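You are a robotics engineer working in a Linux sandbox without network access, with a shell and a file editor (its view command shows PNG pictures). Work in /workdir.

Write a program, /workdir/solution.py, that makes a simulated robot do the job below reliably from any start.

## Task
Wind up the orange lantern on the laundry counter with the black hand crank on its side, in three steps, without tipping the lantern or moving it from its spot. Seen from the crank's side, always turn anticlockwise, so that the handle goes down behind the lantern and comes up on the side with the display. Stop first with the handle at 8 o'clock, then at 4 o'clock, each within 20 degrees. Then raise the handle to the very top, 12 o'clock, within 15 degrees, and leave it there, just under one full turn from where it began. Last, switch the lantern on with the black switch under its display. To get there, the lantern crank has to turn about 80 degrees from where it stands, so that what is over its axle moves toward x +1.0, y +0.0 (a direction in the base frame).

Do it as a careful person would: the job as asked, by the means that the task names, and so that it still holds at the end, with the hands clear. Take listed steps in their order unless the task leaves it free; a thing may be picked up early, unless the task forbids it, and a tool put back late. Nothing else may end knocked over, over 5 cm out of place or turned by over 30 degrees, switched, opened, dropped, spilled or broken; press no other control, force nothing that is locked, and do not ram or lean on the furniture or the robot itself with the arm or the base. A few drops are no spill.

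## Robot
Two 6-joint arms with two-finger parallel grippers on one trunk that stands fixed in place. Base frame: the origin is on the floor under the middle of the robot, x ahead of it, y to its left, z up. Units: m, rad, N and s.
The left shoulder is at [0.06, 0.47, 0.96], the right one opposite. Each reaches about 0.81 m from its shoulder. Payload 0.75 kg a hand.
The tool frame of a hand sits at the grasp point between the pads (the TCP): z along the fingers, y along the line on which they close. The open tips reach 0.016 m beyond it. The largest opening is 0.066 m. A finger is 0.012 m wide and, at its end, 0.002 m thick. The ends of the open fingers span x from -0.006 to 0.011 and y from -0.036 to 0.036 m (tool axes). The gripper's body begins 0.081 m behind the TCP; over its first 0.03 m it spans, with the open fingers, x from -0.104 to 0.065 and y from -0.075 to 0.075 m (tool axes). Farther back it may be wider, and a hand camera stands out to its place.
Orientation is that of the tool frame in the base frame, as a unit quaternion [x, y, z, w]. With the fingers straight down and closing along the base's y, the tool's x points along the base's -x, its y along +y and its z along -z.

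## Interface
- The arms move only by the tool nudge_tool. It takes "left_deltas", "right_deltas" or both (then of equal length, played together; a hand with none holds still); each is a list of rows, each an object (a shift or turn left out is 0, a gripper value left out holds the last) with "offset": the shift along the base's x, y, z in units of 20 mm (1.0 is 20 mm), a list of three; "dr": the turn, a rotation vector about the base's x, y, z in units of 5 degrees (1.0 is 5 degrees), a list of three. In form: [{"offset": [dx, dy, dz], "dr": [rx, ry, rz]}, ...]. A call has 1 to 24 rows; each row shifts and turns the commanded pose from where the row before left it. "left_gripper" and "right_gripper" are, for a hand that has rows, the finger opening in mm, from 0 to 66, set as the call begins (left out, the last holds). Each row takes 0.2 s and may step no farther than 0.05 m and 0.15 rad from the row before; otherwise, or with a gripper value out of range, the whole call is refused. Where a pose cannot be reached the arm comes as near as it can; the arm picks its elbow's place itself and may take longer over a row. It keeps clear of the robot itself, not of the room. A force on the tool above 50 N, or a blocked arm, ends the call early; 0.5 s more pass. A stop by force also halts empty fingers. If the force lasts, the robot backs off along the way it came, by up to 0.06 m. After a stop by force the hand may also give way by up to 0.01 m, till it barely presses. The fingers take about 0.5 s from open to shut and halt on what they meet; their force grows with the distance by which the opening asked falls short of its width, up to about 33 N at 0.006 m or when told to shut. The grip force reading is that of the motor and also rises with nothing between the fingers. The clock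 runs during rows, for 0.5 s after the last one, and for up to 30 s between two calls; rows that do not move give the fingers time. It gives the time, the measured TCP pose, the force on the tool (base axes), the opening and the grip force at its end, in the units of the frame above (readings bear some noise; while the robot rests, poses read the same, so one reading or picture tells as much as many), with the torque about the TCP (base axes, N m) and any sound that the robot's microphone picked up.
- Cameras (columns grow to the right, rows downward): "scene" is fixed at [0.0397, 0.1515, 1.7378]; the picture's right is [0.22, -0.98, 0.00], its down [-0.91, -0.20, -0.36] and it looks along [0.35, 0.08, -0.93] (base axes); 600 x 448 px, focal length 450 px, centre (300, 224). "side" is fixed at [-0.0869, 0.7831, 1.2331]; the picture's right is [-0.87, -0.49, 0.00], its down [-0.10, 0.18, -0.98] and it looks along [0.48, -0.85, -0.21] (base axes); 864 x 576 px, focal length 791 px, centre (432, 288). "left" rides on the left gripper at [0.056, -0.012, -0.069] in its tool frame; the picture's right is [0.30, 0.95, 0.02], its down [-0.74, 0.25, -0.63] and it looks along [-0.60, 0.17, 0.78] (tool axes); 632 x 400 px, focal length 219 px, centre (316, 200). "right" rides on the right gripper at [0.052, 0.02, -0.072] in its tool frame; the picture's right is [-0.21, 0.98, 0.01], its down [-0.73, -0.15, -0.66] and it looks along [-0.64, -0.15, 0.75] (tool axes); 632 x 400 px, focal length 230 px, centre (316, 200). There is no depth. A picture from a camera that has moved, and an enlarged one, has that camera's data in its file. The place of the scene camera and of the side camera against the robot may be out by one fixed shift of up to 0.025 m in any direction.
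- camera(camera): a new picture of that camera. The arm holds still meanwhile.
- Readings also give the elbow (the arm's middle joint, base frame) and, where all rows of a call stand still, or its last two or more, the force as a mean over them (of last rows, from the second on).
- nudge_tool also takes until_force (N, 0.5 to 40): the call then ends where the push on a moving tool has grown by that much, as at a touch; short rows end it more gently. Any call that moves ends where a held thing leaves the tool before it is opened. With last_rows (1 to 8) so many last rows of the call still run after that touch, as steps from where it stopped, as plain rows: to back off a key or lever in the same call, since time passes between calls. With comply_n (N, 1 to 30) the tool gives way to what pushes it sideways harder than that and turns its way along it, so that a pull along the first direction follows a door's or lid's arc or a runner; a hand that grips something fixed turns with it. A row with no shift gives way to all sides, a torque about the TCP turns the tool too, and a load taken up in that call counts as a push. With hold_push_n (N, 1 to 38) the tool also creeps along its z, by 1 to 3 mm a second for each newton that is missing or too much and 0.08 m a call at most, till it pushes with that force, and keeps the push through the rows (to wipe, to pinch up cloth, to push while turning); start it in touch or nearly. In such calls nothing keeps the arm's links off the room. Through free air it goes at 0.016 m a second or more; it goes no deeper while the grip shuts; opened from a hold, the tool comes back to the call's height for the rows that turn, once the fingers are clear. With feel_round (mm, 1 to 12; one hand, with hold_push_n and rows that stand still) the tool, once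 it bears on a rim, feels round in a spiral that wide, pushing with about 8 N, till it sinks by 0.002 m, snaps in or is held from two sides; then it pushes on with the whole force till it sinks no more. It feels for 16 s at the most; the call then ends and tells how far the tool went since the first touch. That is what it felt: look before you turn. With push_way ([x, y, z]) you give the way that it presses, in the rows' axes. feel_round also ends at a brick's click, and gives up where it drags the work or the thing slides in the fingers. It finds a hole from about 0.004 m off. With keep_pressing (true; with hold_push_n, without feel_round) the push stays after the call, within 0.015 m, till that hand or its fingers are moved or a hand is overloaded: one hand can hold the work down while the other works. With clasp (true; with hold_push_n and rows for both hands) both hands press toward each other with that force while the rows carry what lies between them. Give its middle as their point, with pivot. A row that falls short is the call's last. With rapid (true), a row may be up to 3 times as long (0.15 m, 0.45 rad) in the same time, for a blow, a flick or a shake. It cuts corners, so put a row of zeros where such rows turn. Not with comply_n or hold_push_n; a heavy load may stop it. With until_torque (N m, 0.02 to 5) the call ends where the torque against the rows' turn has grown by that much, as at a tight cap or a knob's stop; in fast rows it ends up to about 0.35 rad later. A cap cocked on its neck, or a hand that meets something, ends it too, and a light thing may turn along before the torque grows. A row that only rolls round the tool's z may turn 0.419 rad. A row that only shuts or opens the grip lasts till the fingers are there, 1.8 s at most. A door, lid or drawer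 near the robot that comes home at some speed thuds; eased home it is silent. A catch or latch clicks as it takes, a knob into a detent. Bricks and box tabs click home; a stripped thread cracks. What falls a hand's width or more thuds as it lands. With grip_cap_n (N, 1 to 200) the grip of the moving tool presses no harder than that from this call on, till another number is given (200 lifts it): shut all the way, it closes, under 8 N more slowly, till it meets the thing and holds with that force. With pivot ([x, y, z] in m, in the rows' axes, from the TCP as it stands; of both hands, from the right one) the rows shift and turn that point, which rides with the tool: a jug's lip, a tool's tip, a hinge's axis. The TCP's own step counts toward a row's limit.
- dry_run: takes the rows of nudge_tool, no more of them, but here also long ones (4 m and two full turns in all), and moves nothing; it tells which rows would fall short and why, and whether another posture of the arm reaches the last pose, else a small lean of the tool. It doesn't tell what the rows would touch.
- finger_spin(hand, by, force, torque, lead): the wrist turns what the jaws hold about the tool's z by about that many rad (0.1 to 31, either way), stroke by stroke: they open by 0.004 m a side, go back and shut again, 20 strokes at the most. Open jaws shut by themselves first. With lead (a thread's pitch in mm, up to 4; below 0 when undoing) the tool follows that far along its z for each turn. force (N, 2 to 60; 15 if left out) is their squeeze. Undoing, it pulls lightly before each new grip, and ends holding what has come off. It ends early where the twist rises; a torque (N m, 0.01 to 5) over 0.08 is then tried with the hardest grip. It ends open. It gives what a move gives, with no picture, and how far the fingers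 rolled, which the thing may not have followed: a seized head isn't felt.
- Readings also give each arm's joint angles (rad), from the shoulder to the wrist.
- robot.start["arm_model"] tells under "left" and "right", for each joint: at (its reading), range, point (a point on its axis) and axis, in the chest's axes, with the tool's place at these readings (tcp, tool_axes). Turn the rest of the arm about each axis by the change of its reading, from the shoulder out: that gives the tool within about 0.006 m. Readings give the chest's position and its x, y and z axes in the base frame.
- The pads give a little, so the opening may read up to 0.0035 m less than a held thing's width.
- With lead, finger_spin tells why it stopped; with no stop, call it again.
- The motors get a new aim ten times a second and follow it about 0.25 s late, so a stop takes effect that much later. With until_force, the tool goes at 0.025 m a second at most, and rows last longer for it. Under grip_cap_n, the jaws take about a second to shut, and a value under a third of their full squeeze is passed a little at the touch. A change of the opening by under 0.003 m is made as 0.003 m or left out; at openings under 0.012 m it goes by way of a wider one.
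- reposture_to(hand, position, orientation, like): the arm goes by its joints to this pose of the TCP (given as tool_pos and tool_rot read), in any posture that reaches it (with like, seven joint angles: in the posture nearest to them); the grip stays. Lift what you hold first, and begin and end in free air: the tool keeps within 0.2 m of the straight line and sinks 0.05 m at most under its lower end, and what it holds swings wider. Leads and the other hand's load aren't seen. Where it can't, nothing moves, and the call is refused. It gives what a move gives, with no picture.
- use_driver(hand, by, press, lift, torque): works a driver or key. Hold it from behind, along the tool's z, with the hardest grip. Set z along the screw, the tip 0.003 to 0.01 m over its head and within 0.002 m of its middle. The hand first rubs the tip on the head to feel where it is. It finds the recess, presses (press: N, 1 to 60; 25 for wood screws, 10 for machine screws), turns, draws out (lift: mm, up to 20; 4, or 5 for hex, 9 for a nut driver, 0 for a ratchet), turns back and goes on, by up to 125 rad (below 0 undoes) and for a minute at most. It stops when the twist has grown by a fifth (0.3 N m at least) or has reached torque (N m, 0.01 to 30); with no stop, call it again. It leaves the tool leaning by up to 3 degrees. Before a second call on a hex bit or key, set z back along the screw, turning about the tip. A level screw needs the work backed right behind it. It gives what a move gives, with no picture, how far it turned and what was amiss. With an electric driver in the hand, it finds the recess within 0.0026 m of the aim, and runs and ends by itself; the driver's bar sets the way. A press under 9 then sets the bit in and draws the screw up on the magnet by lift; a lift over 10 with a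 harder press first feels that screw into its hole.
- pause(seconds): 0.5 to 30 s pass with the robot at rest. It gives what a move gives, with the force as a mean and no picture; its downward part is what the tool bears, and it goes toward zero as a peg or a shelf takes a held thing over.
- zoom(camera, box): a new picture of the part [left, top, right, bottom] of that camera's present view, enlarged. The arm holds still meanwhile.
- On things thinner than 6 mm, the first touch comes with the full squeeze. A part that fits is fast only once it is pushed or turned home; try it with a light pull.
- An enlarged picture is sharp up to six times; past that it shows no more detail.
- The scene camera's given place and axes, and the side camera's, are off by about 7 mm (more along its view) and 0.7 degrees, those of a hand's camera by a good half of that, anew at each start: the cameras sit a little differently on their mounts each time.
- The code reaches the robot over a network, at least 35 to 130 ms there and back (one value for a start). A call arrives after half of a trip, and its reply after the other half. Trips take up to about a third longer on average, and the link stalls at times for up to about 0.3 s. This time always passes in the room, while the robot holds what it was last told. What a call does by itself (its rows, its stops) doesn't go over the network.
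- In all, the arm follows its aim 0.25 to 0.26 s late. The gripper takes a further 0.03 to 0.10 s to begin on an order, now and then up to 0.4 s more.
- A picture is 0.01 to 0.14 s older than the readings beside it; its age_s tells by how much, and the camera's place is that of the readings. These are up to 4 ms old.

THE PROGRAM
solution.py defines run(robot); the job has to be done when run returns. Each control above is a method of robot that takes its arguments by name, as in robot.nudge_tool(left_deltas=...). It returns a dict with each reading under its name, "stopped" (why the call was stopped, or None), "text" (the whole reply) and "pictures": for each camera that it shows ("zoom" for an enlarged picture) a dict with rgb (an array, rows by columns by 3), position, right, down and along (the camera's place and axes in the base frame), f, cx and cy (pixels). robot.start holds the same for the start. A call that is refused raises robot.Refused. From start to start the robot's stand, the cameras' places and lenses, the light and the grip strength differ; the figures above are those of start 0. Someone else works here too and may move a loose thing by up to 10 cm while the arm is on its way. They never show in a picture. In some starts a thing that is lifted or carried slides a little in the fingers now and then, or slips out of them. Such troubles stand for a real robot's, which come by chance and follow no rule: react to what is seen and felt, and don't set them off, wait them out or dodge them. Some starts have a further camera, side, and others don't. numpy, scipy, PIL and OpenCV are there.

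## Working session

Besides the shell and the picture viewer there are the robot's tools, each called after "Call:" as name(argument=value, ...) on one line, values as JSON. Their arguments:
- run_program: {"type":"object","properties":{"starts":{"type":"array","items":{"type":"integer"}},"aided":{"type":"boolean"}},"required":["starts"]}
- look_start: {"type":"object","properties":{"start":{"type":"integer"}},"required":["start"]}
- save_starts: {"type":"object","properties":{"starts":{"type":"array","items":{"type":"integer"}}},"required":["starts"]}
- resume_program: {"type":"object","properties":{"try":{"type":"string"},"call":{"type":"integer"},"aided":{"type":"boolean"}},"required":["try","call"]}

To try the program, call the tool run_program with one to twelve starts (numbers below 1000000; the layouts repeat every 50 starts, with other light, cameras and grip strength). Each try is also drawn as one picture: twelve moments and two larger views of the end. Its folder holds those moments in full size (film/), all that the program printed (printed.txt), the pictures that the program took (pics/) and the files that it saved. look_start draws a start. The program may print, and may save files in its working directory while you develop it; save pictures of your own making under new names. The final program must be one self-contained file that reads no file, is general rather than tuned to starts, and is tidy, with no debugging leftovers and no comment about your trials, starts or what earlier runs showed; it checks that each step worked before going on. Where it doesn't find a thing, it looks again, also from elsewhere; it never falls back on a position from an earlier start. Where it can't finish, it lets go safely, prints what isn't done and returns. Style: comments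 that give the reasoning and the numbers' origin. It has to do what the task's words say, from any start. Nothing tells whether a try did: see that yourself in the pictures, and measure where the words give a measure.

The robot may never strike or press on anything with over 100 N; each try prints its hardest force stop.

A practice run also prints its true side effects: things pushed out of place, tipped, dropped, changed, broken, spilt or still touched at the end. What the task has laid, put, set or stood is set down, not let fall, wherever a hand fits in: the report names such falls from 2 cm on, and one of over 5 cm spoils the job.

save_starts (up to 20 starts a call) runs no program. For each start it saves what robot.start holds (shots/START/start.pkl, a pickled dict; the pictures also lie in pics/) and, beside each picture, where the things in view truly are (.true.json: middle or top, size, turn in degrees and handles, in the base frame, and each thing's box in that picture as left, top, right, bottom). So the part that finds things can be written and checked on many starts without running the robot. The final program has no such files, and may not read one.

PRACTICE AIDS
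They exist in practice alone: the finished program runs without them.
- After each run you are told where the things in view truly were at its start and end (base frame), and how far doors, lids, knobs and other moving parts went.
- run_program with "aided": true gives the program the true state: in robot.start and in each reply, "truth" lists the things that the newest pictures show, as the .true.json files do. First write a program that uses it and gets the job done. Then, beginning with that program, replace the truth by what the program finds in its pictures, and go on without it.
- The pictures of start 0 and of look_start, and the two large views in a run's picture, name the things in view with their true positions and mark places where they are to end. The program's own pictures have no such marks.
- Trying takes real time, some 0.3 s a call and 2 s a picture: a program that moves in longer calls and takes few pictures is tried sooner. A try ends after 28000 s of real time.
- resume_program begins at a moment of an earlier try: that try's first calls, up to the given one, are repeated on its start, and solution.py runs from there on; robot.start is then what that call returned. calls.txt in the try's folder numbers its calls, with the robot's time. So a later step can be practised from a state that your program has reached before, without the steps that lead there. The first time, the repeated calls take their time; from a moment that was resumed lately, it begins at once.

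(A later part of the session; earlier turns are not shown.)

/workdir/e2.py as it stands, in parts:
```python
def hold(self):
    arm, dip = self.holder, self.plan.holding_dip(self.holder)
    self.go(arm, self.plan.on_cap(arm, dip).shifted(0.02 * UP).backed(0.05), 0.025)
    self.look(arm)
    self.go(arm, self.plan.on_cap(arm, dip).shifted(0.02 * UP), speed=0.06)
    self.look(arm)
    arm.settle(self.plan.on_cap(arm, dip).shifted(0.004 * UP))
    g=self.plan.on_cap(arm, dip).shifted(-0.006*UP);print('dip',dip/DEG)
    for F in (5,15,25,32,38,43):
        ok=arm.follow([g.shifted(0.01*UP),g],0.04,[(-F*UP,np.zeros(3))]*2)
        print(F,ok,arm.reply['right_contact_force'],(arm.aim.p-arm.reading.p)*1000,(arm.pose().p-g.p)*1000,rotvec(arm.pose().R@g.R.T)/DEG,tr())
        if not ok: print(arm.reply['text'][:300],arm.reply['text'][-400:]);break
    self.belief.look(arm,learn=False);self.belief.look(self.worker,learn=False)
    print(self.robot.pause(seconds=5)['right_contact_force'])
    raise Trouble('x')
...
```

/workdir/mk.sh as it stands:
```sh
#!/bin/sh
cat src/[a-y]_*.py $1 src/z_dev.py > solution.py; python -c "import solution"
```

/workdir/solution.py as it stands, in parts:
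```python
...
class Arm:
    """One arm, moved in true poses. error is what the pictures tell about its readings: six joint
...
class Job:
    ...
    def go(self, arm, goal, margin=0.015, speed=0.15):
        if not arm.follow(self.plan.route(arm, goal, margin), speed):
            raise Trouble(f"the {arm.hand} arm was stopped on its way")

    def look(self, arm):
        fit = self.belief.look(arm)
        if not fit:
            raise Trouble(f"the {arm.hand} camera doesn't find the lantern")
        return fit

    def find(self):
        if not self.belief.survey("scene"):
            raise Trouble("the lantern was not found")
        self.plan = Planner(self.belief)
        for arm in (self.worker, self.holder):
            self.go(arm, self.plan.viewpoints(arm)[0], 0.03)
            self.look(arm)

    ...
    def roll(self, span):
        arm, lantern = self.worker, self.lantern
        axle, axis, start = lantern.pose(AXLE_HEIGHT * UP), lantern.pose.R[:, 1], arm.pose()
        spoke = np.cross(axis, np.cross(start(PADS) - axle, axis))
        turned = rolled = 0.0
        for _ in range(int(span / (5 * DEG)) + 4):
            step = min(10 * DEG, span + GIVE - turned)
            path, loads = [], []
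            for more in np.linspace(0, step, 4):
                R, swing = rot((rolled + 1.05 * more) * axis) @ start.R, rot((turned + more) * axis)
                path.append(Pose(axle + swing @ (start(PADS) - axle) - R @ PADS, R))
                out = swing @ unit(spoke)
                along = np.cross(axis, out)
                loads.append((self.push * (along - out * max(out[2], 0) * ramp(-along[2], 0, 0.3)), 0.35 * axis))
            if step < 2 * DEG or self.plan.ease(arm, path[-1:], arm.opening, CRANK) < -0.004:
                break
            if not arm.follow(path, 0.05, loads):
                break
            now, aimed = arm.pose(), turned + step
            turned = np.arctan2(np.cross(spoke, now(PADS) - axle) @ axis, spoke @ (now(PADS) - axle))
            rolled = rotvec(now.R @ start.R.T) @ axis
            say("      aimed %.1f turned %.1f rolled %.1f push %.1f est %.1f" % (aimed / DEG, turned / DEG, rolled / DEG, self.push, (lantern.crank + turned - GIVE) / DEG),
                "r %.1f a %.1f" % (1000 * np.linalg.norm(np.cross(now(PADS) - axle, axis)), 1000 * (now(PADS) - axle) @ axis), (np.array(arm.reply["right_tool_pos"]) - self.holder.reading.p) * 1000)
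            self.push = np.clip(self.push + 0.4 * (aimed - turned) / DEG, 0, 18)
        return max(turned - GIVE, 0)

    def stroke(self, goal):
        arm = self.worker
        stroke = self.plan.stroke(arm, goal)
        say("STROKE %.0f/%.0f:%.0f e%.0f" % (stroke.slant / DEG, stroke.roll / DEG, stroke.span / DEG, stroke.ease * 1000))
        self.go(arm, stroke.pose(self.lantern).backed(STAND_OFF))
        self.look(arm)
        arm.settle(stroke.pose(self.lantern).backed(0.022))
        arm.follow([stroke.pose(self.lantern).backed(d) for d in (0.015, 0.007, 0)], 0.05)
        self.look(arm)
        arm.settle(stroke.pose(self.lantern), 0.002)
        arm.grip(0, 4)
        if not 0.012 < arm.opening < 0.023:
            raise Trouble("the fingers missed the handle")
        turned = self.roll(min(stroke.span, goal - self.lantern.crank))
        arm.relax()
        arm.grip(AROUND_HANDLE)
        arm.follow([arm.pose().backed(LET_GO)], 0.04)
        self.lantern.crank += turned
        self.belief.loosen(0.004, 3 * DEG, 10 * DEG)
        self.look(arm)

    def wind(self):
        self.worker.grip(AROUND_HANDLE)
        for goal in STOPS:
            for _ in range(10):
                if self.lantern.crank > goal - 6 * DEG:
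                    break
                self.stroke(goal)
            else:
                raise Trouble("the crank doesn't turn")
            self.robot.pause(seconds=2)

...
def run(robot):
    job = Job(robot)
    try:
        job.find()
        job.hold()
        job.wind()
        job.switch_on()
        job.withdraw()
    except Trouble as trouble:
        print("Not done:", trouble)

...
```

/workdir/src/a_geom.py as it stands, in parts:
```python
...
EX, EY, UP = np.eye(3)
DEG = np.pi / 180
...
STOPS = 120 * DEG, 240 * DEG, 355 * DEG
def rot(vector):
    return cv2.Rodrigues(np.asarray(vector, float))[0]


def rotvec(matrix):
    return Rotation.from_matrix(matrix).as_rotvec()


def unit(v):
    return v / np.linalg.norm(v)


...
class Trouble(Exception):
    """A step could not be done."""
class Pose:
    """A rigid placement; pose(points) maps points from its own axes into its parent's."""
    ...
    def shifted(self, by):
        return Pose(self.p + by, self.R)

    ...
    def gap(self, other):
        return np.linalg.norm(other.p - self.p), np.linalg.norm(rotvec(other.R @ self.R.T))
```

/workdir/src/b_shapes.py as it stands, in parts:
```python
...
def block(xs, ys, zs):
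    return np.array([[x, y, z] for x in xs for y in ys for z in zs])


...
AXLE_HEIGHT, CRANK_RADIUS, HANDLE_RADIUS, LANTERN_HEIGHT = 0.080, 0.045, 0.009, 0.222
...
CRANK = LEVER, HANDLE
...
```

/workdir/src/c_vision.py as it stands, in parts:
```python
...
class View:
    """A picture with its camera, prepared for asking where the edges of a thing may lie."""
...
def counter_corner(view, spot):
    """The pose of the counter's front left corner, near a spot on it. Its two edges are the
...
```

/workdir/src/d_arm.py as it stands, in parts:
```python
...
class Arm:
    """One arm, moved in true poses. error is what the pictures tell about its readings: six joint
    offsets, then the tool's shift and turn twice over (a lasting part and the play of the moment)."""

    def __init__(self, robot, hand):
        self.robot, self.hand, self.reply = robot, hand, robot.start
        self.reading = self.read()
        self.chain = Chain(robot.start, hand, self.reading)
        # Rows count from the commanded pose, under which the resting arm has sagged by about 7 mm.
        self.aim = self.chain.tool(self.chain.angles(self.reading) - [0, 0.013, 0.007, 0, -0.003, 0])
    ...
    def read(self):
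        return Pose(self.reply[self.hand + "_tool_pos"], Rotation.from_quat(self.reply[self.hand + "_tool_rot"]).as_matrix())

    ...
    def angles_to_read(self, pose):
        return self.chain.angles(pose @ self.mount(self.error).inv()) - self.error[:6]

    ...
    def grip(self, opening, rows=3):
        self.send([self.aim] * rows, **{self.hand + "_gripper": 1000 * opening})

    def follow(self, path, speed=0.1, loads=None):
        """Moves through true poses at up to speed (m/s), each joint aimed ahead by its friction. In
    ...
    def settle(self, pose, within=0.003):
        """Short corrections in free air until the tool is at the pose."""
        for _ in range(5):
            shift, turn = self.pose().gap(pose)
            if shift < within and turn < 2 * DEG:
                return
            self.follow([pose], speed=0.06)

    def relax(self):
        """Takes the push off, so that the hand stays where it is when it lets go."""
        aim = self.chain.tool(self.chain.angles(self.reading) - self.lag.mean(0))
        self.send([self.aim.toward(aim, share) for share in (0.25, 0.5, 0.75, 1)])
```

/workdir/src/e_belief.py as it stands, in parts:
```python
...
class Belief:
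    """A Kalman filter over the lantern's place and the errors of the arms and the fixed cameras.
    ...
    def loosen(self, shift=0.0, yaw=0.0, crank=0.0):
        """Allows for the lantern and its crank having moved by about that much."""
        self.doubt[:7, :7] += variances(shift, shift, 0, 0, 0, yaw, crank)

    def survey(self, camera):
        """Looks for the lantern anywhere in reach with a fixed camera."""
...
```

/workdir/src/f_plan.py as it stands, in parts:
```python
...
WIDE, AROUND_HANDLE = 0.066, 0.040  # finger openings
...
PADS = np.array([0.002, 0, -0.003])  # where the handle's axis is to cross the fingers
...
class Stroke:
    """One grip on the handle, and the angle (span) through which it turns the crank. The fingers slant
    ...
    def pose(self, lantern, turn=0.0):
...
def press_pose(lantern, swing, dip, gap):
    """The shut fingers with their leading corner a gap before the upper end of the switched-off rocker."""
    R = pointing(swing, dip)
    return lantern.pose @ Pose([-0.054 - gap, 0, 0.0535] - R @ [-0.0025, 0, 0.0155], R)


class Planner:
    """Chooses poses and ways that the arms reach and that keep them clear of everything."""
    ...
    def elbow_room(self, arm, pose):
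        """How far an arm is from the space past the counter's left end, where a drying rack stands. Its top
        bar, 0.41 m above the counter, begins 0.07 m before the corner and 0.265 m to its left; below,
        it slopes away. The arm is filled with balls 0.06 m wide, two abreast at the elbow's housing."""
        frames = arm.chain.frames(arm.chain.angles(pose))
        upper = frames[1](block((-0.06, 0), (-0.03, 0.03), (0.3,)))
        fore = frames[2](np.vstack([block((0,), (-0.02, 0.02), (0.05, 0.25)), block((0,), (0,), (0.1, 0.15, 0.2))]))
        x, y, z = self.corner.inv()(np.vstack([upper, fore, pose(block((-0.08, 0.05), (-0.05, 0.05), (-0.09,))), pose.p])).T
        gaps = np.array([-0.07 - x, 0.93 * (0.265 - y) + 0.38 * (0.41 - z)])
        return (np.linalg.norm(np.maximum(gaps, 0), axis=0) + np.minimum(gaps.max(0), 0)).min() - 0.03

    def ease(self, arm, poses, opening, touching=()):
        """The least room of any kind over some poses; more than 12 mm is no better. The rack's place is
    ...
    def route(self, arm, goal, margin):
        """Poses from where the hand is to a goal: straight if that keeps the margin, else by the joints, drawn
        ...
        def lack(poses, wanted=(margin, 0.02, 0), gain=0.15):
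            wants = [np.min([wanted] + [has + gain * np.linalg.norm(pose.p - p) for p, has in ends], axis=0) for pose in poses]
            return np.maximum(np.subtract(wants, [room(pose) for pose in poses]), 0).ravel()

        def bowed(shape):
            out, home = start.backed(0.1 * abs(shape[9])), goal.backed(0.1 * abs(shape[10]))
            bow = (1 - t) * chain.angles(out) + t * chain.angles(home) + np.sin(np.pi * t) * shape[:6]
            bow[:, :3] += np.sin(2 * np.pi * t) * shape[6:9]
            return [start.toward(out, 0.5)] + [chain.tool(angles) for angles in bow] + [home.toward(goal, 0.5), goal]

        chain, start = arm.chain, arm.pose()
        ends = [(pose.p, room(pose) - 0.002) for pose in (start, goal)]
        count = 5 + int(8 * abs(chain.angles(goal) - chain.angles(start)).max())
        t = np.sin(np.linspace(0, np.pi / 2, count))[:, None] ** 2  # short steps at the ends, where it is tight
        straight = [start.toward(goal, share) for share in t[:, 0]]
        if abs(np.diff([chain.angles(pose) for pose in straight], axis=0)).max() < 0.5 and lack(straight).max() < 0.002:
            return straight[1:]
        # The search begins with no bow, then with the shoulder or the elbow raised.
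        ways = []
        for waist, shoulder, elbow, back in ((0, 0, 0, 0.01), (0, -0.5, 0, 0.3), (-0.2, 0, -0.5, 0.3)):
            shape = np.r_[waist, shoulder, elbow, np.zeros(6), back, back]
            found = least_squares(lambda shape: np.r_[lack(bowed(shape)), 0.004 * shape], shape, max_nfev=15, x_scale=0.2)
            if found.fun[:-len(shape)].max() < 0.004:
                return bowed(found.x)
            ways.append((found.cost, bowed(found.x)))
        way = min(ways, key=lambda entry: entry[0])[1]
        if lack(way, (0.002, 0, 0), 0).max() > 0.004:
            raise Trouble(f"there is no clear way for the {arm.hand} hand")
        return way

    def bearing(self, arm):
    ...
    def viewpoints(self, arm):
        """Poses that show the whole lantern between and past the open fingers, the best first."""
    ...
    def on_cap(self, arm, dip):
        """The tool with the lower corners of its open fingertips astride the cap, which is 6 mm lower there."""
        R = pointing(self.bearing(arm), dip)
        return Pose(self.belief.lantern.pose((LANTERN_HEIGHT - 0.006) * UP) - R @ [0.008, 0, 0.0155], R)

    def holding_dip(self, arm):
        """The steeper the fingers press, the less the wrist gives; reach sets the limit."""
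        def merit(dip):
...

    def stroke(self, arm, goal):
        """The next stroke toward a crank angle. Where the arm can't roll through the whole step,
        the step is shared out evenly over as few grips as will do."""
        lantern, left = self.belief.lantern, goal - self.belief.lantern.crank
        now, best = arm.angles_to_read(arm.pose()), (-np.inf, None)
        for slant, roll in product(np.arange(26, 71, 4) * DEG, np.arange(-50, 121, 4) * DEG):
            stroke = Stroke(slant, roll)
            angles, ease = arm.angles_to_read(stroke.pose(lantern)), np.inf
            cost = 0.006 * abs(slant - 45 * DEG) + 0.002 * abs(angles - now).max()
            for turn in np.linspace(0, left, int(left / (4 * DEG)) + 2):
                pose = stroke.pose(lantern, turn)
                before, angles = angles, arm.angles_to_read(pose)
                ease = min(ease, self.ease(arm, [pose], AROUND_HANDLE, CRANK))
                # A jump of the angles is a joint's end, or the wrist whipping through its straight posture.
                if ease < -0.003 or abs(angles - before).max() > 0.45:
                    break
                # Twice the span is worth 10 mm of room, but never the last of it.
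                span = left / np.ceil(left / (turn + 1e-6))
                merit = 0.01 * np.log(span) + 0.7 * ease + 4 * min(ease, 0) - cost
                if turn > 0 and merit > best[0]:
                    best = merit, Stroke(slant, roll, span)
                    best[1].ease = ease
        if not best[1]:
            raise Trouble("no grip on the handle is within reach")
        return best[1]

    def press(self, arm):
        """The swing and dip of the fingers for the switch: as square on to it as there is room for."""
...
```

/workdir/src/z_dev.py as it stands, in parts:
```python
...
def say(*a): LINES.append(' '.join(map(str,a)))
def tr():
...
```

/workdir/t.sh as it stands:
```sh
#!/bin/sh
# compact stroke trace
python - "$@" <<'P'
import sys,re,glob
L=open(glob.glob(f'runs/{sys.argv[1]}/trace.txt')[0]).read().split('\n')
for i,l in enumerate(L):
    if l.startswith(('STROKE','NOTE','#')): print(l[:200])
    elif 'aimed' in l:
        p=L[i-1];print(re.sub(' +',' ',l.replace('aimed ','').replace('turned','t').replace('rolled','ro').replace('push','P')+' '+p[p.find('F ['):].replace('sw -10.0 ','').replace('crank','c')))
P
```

```bash
cd /workdir && python - <<'E'
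p='src/f_plan.py';s=open(p).read()
s=s.replace('''        now, best = arm.angles_to_read(arm.pose()), (-np.inf, None)
''','''        # The wrist should stay near where it is, and near a grip from above, which the circle's bottom needs.
        near = [arm.angles_to_read(pose) for pose in (arm.pose(), Stroke(45 * DEG, 20 * DEG).pose(lantern))]
        best = -np.inf, None
''').replace("0.002 * abs(angles - now).max()","0.0015 * abs(angles - near).max(1).sum()")
s=s.replace('''        count = 5 + int(8 * abs(chain.angles(goal) - chain.angles(start)).max())
        t = np.sin(np.linspace(0, np.pi / 2, count))[:, None] ** 2  # short steps at the ends, where it is tight
''','''        turn = abs(chain.angles(goal) - chain.angles(start)).max()
        if turn > 4.7:  # no room to unwind the wrist on the way
            return None
        t = np.sin(np.linspace(0, np.pi / 2, 5 + int(8 * turn)))[:, None] ** 2  # short steps at the ends, where it is tight
''')
s=s.replace('''        if lack(way, (0.002, 0, 0), 0).max() > 0.004:
            raise Trouble(f"there is no clear way for the {arm.hand} hand")
        return way
''','''        return way if lack(way, (0.002, 0, 0), 0).max() < 0.004 else None
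''')
s=s.replace("block((0,), (-0.02, 0.02), (0.05, 0.25)), block((0,), (0,), (0.1, 0.15, 0.2))","block((0,), (-0.015, 0.015), (0.05, 0.25)), block((0,), (0,), (0.1, 0.15, 0.2))")
open(p,'w').write(s)
E
cat > src/g_job.py <<'E'


# ---------------------------------------------------------------- the job

GIVE = 3.5 * DEG  # how far the hand goes before the crank follows, as the pads give


class Job:
    def __init__(self, robot):
        self.robot = robot
        self.worker, self.holder = Arm(robot, "left"), Arm(robot, "right")
        self.belief = Belief(robot, {arm.hand: arm for arm in (self.worker, self.holder)})
        self.plan, self.push = None, 7.0

    @property
    def lantern(self):
        return self.belief.lantern

    def move(self, arm, path, speed):
        if not path:
            raise Trouble(f"there is no clear way for the {arm.hand} hand")
        if not arm.follow(path, speed):
            raise Trouble(f"the {arm.hand} arm was stopped on its way")

    def stand_back(self, arm):
        self.move(arm, self.plan.route(arm, self.plan.viewpoints(arm)[0], 0.025), 0.15)

    def approach(self, arm, target, margin=0.015):
        """Brings a hand to target(), a pose at the lantern, with a look 0.03 m short of it and one at it."""
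        path = self.plan.route(arm, target(), margin)
        if not path:
            self.stand_back(arm)
            path = self.plan.route(arm, target(), margin)
        far = [index for index, pose in enumerate(path or []) if pose.gap(path[-1])[0] > 0.03]
        if far:
            self.move(arm, path[:far[-1] + 1], 0.15)
            self.look(arm)
            path = self.plan.route(arm, target(), margin)
        self.move(arm, path, 0.06)
        self.look(arm)
        arm.settle(target(), 0.002)

    def look(self, arm):
        fit = self.belief.look(arm)
        if not fit:
            raise Trouble(f"the {arm.hand} camera doesn't find the lantern")
        return fit

    def find(self):
        fit = self.belief.survey("scene")
        if not fit:
            raise Trouble("the lantern was not found")
        self.plan = Planner(self.belief, counter_corner(View(self.robot.start["pictures"]["scene"]), fit.thing.pose.p))
        for arm in (self.worker, self.holder):
            self.stand_back(arm)
        fit = self.belief.survey("scene") or fit
        for arm in (self.worker, self.holder):
            self.look(arm)
        self.plan.corner = self.plan.corner.shifted(self.lantern.pose.p - fit.thing.pose.p)

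    def hold(self):
        arm, dip = self.holder, self.plan.holding_dip(self.holder)
        self.approach(arm, lambda: self.plan.on_cap(arm, dip).shifted(0.015 * UP), 0.025)
        seat = self.plan.on_cap(arm, dip)
        arm.follow([seat.shifted(0.008 * UP)], 0.03)
        for force in (5, 15, 24, 29, 33, 37, 41):
            arm.follow([seat.shifted(0.01 * UP), seat], 0.03, [np.r_[-force * UP, 0, 0, 0]] * 2)
            if np.linalg.norm(arm.reply["right_contact_force"]) > 38:
                break

    def roll(self, span):
        arm, lantern = self.worker, self.lantern
        axle, axis, start = lantern.pose(AXLE_HEIGHT * UP), lantern.pose.R[:, 1], arm.pose()
        spoke = unit(np.cross(axis, np.cross(start(PADS) - axle, axis)))
        ways = np.column_stack([np.cross(axis, spoke), spoke, axis])
        force, turned, rolled = np.array([self.push, 0, 0]), 0.0, 0.0
        for _ in range(int(span / (4 * DEG)) + 4):
            step = min(8 * DEG, span + GIVE - turned)
            path, loads = [], []
            for more in np.linspace(0, step, 4):
                R, swing = rot((rolled + 1.05 * more) * axis) @ start.R, rot((turned + more) * axis)
                path.append(Pose(axle + swing @ (start(PADS) - axle) - R @ PADS, R))
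                loads.append(np.r_[swing @ ways @ force, 0.35 * axis])
            if step < 2 * DEG or self.plan.ease(arm, path[-1:], arm.opening, CRANK) < -0.004:
                break
            if not arm.follow(path, 0.05, loads):
                break
            now, aimed = arm.pose(), turned + step
            turned = np.arctan2(*(now(PADS) - axle) @ ways[:, :2])
            rolled = rotvec(now.R @ start.R.T) @ axis
            felt = arm.force() @ swing @ ways
            say("      aimed %.1f turned %.1f rolled %.1f est %.1f" % (aimed / DEG, turned / DEG, rolled / DEG, (lantern.crank + turned - GIVE) / DEG), "P", force, "felt", felt, int(arm.sliding),
                "r %.1f a %.1f" % (1000 * np.linalg.norm(np.cross(now(PADS) - axle, axis)), 1000 * (now(PADS) - axle) @ axis), "H", np.round(arm.reply["right_contact_force"]))
            force[0] = self.push = np.clip(self.push + 0.4 * (aimed - turned) / DEG, 0, 18)
            if arm.sliding:
                force[1:] = np.clip(force[1:] - 0.5 * felt[1:], -8, 8)
        return max(turned - GIVE, 0)

    def stroke(self, goal):
        arm = self.worker
        stroke = self.plan.stroke(arm, goal)
        say("STROKE %.0f/%.0f:%.0f e%.0f" % (stroke.slant / DEG, stroke.roll / DEG, stroke.span / DEG, stroke.ease * 1000))
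        self.approach(arm, lambda: stroke.pose(self.lantern))
        arm.grip(0, 4)
        if not 0.012 < arm.opening < 0.023:
            raise Trouble("the fingers missed the handle")
        turned = self.roll(min(stroke.span, goal - self.lantern.crank))
        arm.relax()
        arm.grip(AROUND_HANDLE)
        self.lantern.crank += turned
        self.belief.loosen(0.003, 2 * DEG, 8 * DEG)
        self.look(arm)

    def wind(self):
        self.worker.grip(AROUND_HANDLE)
        for goal in STOPS:
            for _ in range(10):
                if self.lantern.crank > goal - 6 * DEG:
                    break
                self.stroke(goal)
            else:
                raise Trouble("the crank doesn't turn")
            say("# stop", self.lantern.crank / DEG, tr())
            self.robot.pause(seconds=2)

    def switch_on(self):
        arm = self.worker
        angles = self.plan.press(arm)
        say("# press", np.array(angles) / DEG)
        self.approach(arm, lambda: press_pose(self.lantern, *angles, 0.025), 0.02)
        arm.grip(0)
        self.approach(arm, lambda: press_pose(self.lantern, *angles, 0.008))
        arm.follow([press_pose(self.lantern, *angles, gap) for gap in (0.008, 0.004, 0, -0.003)], 0.02, [np.zeros(6)] * 4)
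        for force in (3, 6, 9, 12):
            arm.follow([press_pose(self.lantern, *angles, gap) for gap in (0, -0.003)], 0.02, [np.r_[force * self.lantern.pose.R[:, 0], 0, 0, 0]] * 2)
        arm.follow([press_pose(self.lantern, *angles, gap) for gap in (0.01, 0.02, 0.03)], 0.04)
        arm.grip(AROUND_HANDLE)
        self.belief.look(arm, learn=False)

    def withdraw(self):
        self.stand_back(self.worker)
        arm = self.holder
        arm.follow([arm.pose().shifted(up * UP) for up in (0.005, 0.01, 0.02)], 0.04)
        self.stand_back(arm)
        for arm in (self.worker, self.holder):
            self.belief.look(arm, learn=False)


def run(robot):
    job = Job(robot)
    try:
        job.find()
        job.hold()
        job.wind()
        job.switch_on()
        job.withdraw()
    except Trouble as trouble:
        print("Not done:", trouble)
E
sed -i "s/p\[p.find('F \['):\]/p[p.find(' w 0'):]/" t.sh; ./mk.sh
```

```text
(no output)
```

Call:
run_program(starts=[1], aided=true)

```text
start 1: the program ran to its end; ended at 109 s after 70 calls; force stops 2, the hardest at 50 N; side effects: lantern was pushed out of place; lantern crank is still touched; picture: runs/020_start1/film.png
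truly, at the start (base frame, m): lantern crank middle [0.506, 0.106, 0.98], turned to 40.0 degrees (shut 0.0, open 360.0); lantern switch middle [0.43, 0.051, 0.919], turned to -10.0 degrees (shut -10.0, open 10.0); wind-up lantern middle [0.48, 0.047, 0.985], turned -94.0 degrees; canvas shoe middle [0.411, -0.297, 0.911], turned -8.0 degrees; hand towel middle [0.571, 0.517, 0.936], its own corners [[0.398, 0.509, 0.818], [0.72, 0.492, 0.807], [0.733, 0.507, 0.839], [0.42, 0.553, 0.819]], 12% lying open; tea towel middle [0.699, 0.421, 1.188], its own corners [[0.555, 0.431, 1.085], [0.826, 0.394, 1.094], [0.838, 0.422, 1.087], [0.567, 0.449, 1.096]], 12% lying open
truly, at the end (base frame, m): lantern crank middle [0.428, 0.093, 0.927], turned to 143.0 degrees (shut 0.0, open 360.0); lantern switch middle [0.345, 0.053, 0.919], turned to -10.0 degrees (shut -10.0, open 10.0); wind-up lantern middle [0.392, 0.039, 0.985], turned -105.0 degrees; canvas shoe middle [0.411, -0.297, 0.911], turned -8.0 degrees; shoe dryer middle [0.685, -0.248, 0.944], turned -95.0 degrees; sewing drawer middle [0.522, -0.194, 0.64], slid to 0.0 (shut 0.0, open 0.39); hand towel middle [0.571, 0.517, 0.936], its own corners [[0.398, 0.509, 0.818], [0.72, 0.492, 0.807], [0.733, 0.507, 0.839], [0.42, 0.553, 0.819]], 12% lying open; succulent middle [0.871, 0.037, 0.929], turned 15.0 degrees
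truly, parts that move: lantern crank turns from 0 (shut) to 360 (open) degrees: 40 at the start, 40 to 143 on the way, 143 at the end; lantern switch turns from -10 (shut) to 10 (open) degrees: -10 at the start, -10 to -10 on the way, -10 at the end; sewing drawer slides from 0 (shut) to 390 (open) mm: 0 at the start, 0 to 0 on the way, 0 at the end
Not done: the left camera doesn't find the lantern
{'tilt': 14, 'back': 0.1, 'top': 143.0, 'shift': 88, 'yaw': 11.0, 't': 108.5} || crank 143.0 sw -10.0 d[-88  -8] yaw -11 tilt 0
```

```bash
cd /workdir && ./t.sh 020_start1; grep -n " r [0-9]* " runs/020_start1/trace.txt | cut -c1-150
```

```text
NOTE stopped in row 2 (right hand): the force on the tool passed its limit at 50 N (the readings are from after the stop); the commanded pose is now the measured one {'stopped in row 2 (right hand)': 
NOTE stopped in row 15 (right hand): the force on the tool passed its limit at 50 N (the readings are from after the stop); the commanded pose is now the measured one {'stopped in row 15 (right hand)'
STROKE 26/46:80 e9
 8.0 t 8.0 ro 8.5 est 44.2 P [7. 0. 0.] felt [ 6.1 -5.9 -1.4] 1 r 47.5 a 77.6 H [8. 8. 7.] w 0.0166 || c 44.8 d[3 1] yaw -1 tilt 1
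 16.0 t 15.8 ro 17.0 est 52.0 P [7. 3. 0.7] felt [ 5.5 -6.3 1.1] 1 r 48.3 a 77.8 H [ 8. 10. 8.] w 0.0166 || c 52.9 d[3 2] yaw -1 tilt 2
 23.8 t 23.3 ro 25.4 est 59.5 P [7.1 6.1 0.1] felt [ 6.3 -3.2 2.4] 1 r 49.9 a 78.9 H [ 7. 10. 7.] w 0.0166 || c 60.4 d[4 3] yaw -1 tilt 2
 31.3 t 30.1 ro 33.7 est 66.3 P [ 7.3 7.7 -1.1] felt [ 7.8 -3.5 0.6] 1 r 50.3 a 78.6 H [8. 9. 7.] w 0.0166 || c 68.3 d[4 3] yaw -1 tilt 2
 38.1 t 37.0 ro 42.2 est 73.1 P [ 7.8 8. -1.4] felt [ 7.1 -6.1 1.9] 1 r 49.8 a 78.7 H [8. 9. 6.] w 0.0166 || c 76.7 d[5 3] yaw -1 tilt 2
 45.0 t 44.3 ro 51.0 est 80.5 P [ 8.2 8. -2.4] felt [ 8.4 -7. 2.1] 1 r 49.9 a 78.5 H [8. 8. 7.] w 0.0166 || c 85.4 d[5 3] yaw -1 tilt 2
 52.3 t 52.6 ro 60.3 est 88.8 P [ 8.5 8. -3.4] felt [12.7 -6.9 0.1] 1 r 49.7 a 78.6 H [8. 9. 6.] w 0.0166 || c 94.8 d[5 3] yaw +0 tilt 2
 60.6 t 60.5 ro 69.7 est 96.7 P [ 8.4 8. -3.4] felt [12.1 -4.9 -2.1] 1 r 49.2 a 78.5 H [8. 8. 6.] w 0.0166 || c 104.2 d[5 3] yaw +0 tilt 2
 68.5 t 70.2 ro 79.4 est 106.4 P [ 8.4 8. -2.4] felt [14.9 -5.8 -0.7] 1 r 48.5 a 80.1 H [7. 8. 6.] w 0.0166 || c 113.7 d[5 2] yaw +0 tilt 2
 78.2 t 79.2 ro 88.7 est 115.4 P [ 7.7 8. -2. ] felt [17.3 -7.6 -1.8] 1 r 48.1 a 81.8 H [5. 4. 5.] w 0.0166 || c 122.8 d[5 2] yaw -1 tilt 2
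 83.6 t 84.3 ro 94.1 est 120.5 P [ 7.3 8. -1.1] felt [19.2 -6.3 -0.3] 1 r 48.3 a 82.3 H [6. 5. 4.] w 0.0166 || c 128.0 d[6 2] yaw -1 tilt 2
# stop 127.90879107406553 || crank 128.1 sw -10.0 d[2 0] yaw -1 tilt 0
STROKE 38/26:37 e10
 8.0 t 7.7 ro 9.2 est 132.3 P [7. 0. 0.] felt [10. 2.9 -1.4] 1 r 41.9 a 74.9 H [6. 5. 4.] w 0.0166 || c 133.5 d[ 0 -1] yaw +0 tilt 0
 15.7 t 16.2 ro 18.5 est 140.8 P [ 7.1 -1.4 0.7] felt [ 8.8 2. -0.4] 1 r 41.7 a 74.0 H [4. 5. 4.] w 0.0166 || c 141.1 d[ 0 -2] yaw +0 tilt 0
 24.2 t 25.3 ro 27.8 est 149.8 P [ 6.9 -2.4 0.9] felt [8.2 1. 1.2] 1 r 39.4 a 72.6 H [6. 5. 4.] w 0.0162 || c 142.0 d[-5 -3] yaw +1 tilt 0
 33.3 t 34.5 ro 37.1 est 159.1 P [ 6.5 -2.9 0.3] felt [8.3 1.3 1.2] 1 r 38.0 a 72.2 H [4. 6. 4.] w 0.0157 || c 142.1 d[-10 -4] yaw +2 tilt 0
 40.9 t 43.9 ro 44.8 est 168.5 P [ 6. -3.6 -0.3] felt [6.9 0.9 2.8] 1 r 37.4 a 71.0 H [3. 6. 4.] w 0.015 || c 142.2 d[-15 -4] yaw +3 tilt 0
STROKE 38/18:72 e6
 8.0 t 12.1 ro 9.6 est 167.2 P [4.8 0. 0. ] felt [ 2.5 1.9 -0.1] 1 r 42.4 a 73.0 H [3. 5. 4.] w 0.0142 || c 142.6 d[-32 -10] yaw +7 tilt 0
 20.1 t 22.7 ro 18.6 est 177.9 P [ 3.1 -1. 0. ] felt [ 1.4 0.4 -0. ] 1 r 42.9 a 73.7 H [3. 5. 2.] w 0.0138 || c 142.6 d[-39 -8] yaw +6 tilt 0
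 30.7 t 34.0 ro 27.7 est 189.1 P [ 2.1 -1.2 0. ] felt [ 1.1 -0. 0.5] 1 r 43.9 a 74.8 H [3. 5. 3.] w 0.0136 || c 142.7 d[-45 -8] yaw +6 tilt 1
 42.0 t 44.0 ro 36.6 est 199.1 P [ 0.8 -1.2 -0.2] felt [ 0.5 -1.4 1.3] 1 r 43.8 a 74.7 H [4. 6. 4.] w 0.0134 || c 142.7 d[-49 -9] yaw +6 tilt 4
 52.0 t 53.2 ro 45.9 est 208.3 P [ 0. -0.5 -0.9] felt [ 0.6 -1.5 0.3] 1 r 44.9 a 74.4 H [3. 5. 3.] w 0.0136 || c 142.8 d[-52 -10] yaw +6 tilt 5
 61.2 t 61.3 ro 55.3 est 216.4 P [ 0. 0.3 -1. ] felt [ 0.6 -1.4 1.4] 1 r 46.1 a 73.7 H [4. 5. 4.] w 0.0136 || c 142.8 d[-56 -11] yaw +5 tilt 8
 69.3 t 70.3 ro 64.4 est 225.4 P [ 0. 1. -1.8] felt [ 1.2 -0.5 1.4] 1 r 47.6 a 71.2 H [4. 6. 6.] w 0.0134 || c 142.9 d[-59 -14] yaw +2 tilt 12
 75.3 t 74.7 ro 70.6 est 229.8 P [ 0. 1.2 -2.5] felt [ 1.6 -1.3 1.6] 1 r 48.6 a 71.8 H [4. 6. 4.] w 0.0134 || c 142.9 d[-60 -15] yaw +1 tilt 14
4:  9.0 r 13  err [0.4 0.2 0.8] [ 0.1  0.1 -0. ] F [ 9 13  5] w 0.0659 || crank 40.0 sw -10.0 d[0 0] yaw +0 tilt 0
9: 14.2 r 6  err [0.6 0.4 1.1] [0.1 0.  0. ] F [-15 -18 -10] w 0.0659 || crank 40.0 sw -10.0 d[0 0] yaw +0 tilt 0
11: 17.4 r 9  err [ 0.8 -0.6 -0.2] [-0.1 -0.2  0.4] F [-19 -21 -10] w 0.0659 || crank 40.0 sw -10.0 d[0 0] yaw +0 tilt 0
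13: 19.3 r 3  err [ 1.2  1.2 -6.7] [-0.4  0.2  0.5] F [21 27 10] w 0.0659 || crank 40.0 sw -10.0 d[0 0] yaw +0 tilt 0
14: 20.8 r 4  err [ 0.4 -0.3  1.2] [-0.  -0.   0.1] F [17 22 14] w 0.0659 || crank 40.0 sw -10.0 d[0 0] yaw +0 tilt 0
15: 22.6 r 5  err [ 0.1 -0.9  1. ] [-0.  -0.   0.1] F [10 15 19] w 0.0659 || crank 40.0 sw -10.0 d[0 0] yaw +0 tilt 0
16: 24.3 r 5  err [-0.7 -2.   0.4] [-0.4  0.3  0.1] F [-6 -8 15] w 0.0659 || crank 40.0 sw -10.0 d[0 0] yaw +0 tilt 0
17: 25.6 r 3  err [-0.7 -2.2  0.3] [-0.5  0.3 -0.1] F [ -9 -13  17] w 0.0659 || crank 40.0 sw -10.0 d[0 0] yaw +0 tilt 0
18: 26.6 r 2  err [-0.7 -2.3  0.1] [-0.5  0.3 -0.1] F [-4 -6 26] w 0.0661 || crank 40.0 sw -10.0 d[0 0] yaw +0 tilt 0
20: 28.1 r 2  err [-1.  -1.8  1. ] [-0.5  0.1  0. ] F [4 3 4] w 0.0659 || crank 40.0 sw -10.0 d[0 0] yaw +0 tilt 0
22: 31.9 r 15  err [-2.5 -4.1  0.9] [-0.4  0.3 -0.3] F [4 5 5] w 0.0659 || crank 40.0 sw -10.0 d[0 0] yaw +0 tilt 0
```

```bash
cd /workdir && ls && wc -l src/*.py && cat src/a_geom.py src/b_shapes.py
```

```text
armx.py
c1.py
c2.py
c3.py
c4.py
c5.py
c6.py
c7.py
c8.py
c9.py
dev.py
e1.py
e2.py
e3.py
e4.py
exp1.py
exp2.py
exp3.py
exp4.py
exp5.py
exp6.py
exp7.py
exp_head.py
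exp_head2.py
f1.py
f2.py
f3.py
f4.py
f5.py
f6.py
f7.py
kin.py
mk.sh
mont.py
p1.py
p2.py
p3.py
p4.py
p5.py
p6.py
pics
pp.sh
r1.py
r2.py
r3.py
r4.py
room.py
runs
shots
show.py
solution.py
src
start0
summ.py
t.sh
util.py
v0.py
v1.py
v10.py
v2.py
v3.py
v4.py
v5.py
v6.py
v7.py
v8.py
v9.py
   66 src/a_geom.py
  106 src/b_shapes.py
  206 src/c_vision.py
  147 src/d_arm.py
  102 src/e_belief.py
  199 src/f_plan.py
  158 src/g_job.py
   45 src/z_dev.py
 1029 total
from functools import lru_cache
from itertools import product

import cv2
import numpy as np
from scipy.linalg import block_diag
from scipy.optimize import least_squares
from scipy.spatial import ConvexHull
from scipy.spatial.distance import cdist
from scipy.spatial.transform import Rotation

EX, EY, UP = np.eye(3)
DEG = np.pi / 180

# 8, 4 and 12 o'clock as crank angles. The last is a little short of the top, where the crank's travel ends.
STOPS = 120 * DEG, 240 * DEG, 355 * DEG


def rot(vector):
    return cv2.Rodrigues(np.asarray(vector, float))[0]


def rotvec(matrix):
    return Rotation.from_matrix(matrix).as_rotvec()


def unit(v):
    return v / np.linalg.norm(v)


def variances(*deviations):
    return np.diag(np.square(np.hstack(deviations)))


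class Trouble(Exception):
    """A step could not be done."""


class Pose:
    """A rigid placement; pose(points) maps points from its own axes into its parent's."""

    def __init__(self, p=(0, 0, 0), R=np.eye(3)):
        self.p, self.R = np.array(p, float), np.array(R, float)

    def __call__(self, points):
        return np.asarray(points) @ self.R.T + self.p

    def __matmul__(self, other):
        return Pose(self(other.p), self.R @ other.R)

    def inv(self):
        return Pose(-self.R.T @ self.p, self.R.T)

    def shifted(self, by):
        return Pose(self.p + by, self.R)

    def backed(self, distance):
        """A tool pose drawn back along its fingers."""
        return self.shifted(-distance * self.R[:, 2])

    def toward(self, other, share):
        turn = rot(share * rotvec(other.R @ self.R.T))
        return Pose(self.p + share * (other.p - self.p), turn @ self.R)

    def gap(self, other):
        return np.linalg.norm(other.p - self.p), np.linalg.norm(rotvec(other.R @ self.R.T))


# ---------------------------------------------------------------- shapes

BLACK, ORANGE, PALE, ANY, HAND = range(5)


class Solid:
    """A convex part of one colour."""

    def __init__(self, colour, *points):
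        hull = ConvexHull(np.vstack(points))
        self.colour, self.points = colour, hull.points[hull.vertices]
        planes = np.unique(hull.equations.round(6), axis=0)
        self.normals, self.offsets = planes[:, :3], planes[:, 3]

    def distance(self, points):
        """A lower bound on each point's distance from the part, below 0 inside it."""
        return (points @ self.normals.T + self.offsets).max(-1)

    def entry(self, origin, rays):
        """How far along each ray the part begins, inf where the ray misses it."""
        slope = rays @ self.normals.T + 1e-12
        t = -(self.normals @ origin + self.offsets) / slope
        near, far = np.where(slope < 0, t, 0).max(1), np.where(slope > 0, t, np.inf).min(1)
        return np.where(near < far, near, np.inf)


def block(xs, ys, zs):
    return np.array([[x, y, z] for x in xs for y in ys for z in zs])


def rings(radius, heights, count=32):
    t = np.arange(count) * 2 * np.pi / count
    return np.vstack([np.c_[radius * np.cos(t), radius * np.sin(t), np.full(count, z)] for z in heights])


def roller(radius, ys):
    return rings(radius, ys, 16)[:, [0, 2, 1]]


def rounded_square(half, corner, heights):
    centres = block((corner - half, half - corner), (corner - half, half - corner), (0,))
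    return np.vstack([rings(corner, heights, 16) + centre for centre in centres])


# The lantern's own axes: origin under the middle of its foot, x to its back, y out along the
# crank's axle, z up. The sizes are measured on the lantern. The crank's angle counts from
# 12 o'clock, anticlockwise as seen from the crank's side, which is a positive turn about y.
AXLE_HEIGHT, CRANK_RADIUS, HANDLE_RADIUS, LANTERN_HEIGHT = 0.080, 0.045, 0.009, 0.222
ROCKER_PIVOT, ROCKER_THROW = np.array([-0.048, 0, 0.045]), 10 * DEG
FOOT = Solid(BLACK, rings(0.0547, (0,)), rings(0.056, (0.0013, 0.0114)), rings(0.0525, (0.0149,)))
BODY = Solid(ORANGE, rounded_square(0.045, 0.0225, (0.0149, 0.1275)), rounded_square(0.042, 0.0195, (0.1306,)))
GLOBE = Solid(PALE, rings(0.040, (0.1306, 0.200)))
CAP = Solid(ORANGE, rings(0.050, (0.200, 0.208)), rings(0.0205, (LANTERN_HEIGHT,)))
DISPLAY = Solid(PALE, block((-0.0455, -0.045), (-0.025, 0.025), (0.079, 0.101)))
LEVER = Solid(BLACK, block((-0.0074, 0.0074), (0.0475, 0.055), (-0.0074, 0.054)))
HANDLE = Solid(BLACK, np.vstack([roller(HANDLE_RADIUS, (0.055, 0.086)), roller(0.0077, (0.087,))]) + CRANK_RADIUS * UP)
CRANK = LEVER, HANDLE
ROCKER = Solid(BLACK, block((-0.0045, 0.0045), (-0.0087, 0.0087), (-0.0133, 0.0133)))

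# One finger in the tool's axes, with y counted outward from its pad, measured on the gripper.
WEDGE = Solid(BLACK, block((-0.0025, 0.0083), (0, 0.0008), (0.0155,)),
              block((-0.026, 0.022), (0.0063, 0.031), (-0.0535,)))
KNUCKLE = Solid(HAND, roller(0.0135, (0.004, 0.031)) + [0.018, 0, -0.045],
                block((-0.026, 0.023), (0.005, 0.032), (-0.068, -0.054)))


class Lantern:
    """Where the lantern stands, and the angles of its crank and its rocker switch."""

    def __init__(self, pose, crank, rocker=-ROCKER_THROW):
        self.pose, self.crank, self.rocker = pose, crank, rocker

    def changed(self, step):
        """Shifted by step[:3], turned at axle height by step[3:6], its crank by step[6]."""
        R = rot(step[3:6]) @ self.pose.R
        p = self.pose(AXLE_HEIGHT * UP) + step[:3] - AXLE_HEIGHT * R[:, 2]
        return type(self)(Pose(p, R), self.crank + step[6], self.rocker)

    def parts(self):
        crank = self.pose @ Pose(AXLE_HEIGHT * UP, rot(self.crank * EY))
        rocker = self.pose @ Pose(ROCKER_PIVOT, rot(self.rocker * EY))
        housing = [(solid, self.pose) for solid in (FOOT, BODY, GLOBE, CAP, DISPLAY)]
        return housing + [(LEVER, crank), (HANDLE, crank), (ROCKER, rocker)]


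class LanternCap(Lantern):
    """The lantern's cap alone, which looks the same whichever way the lantern faces."""

    def parts(self):
        return [(CAP, self.pose)]


class Fingers:
    """A hand's two fingers, at a tool pose and an opening."""

    def __init__(self, pose, opening):
        self.pose, self.opening = pose, opening

    def changed(self, step):
        return Fingers(self.pose.shifted(step), self.opening)

    def parts(self):
        sides = [self.pose @ Pose(side * self.opening / 2 * EY, np.diag([1, side, 1])) for side in (-1, 1)]
        return [(solid, side) for side in sides for solid in (WEDGE, KNUCKLE)]
```

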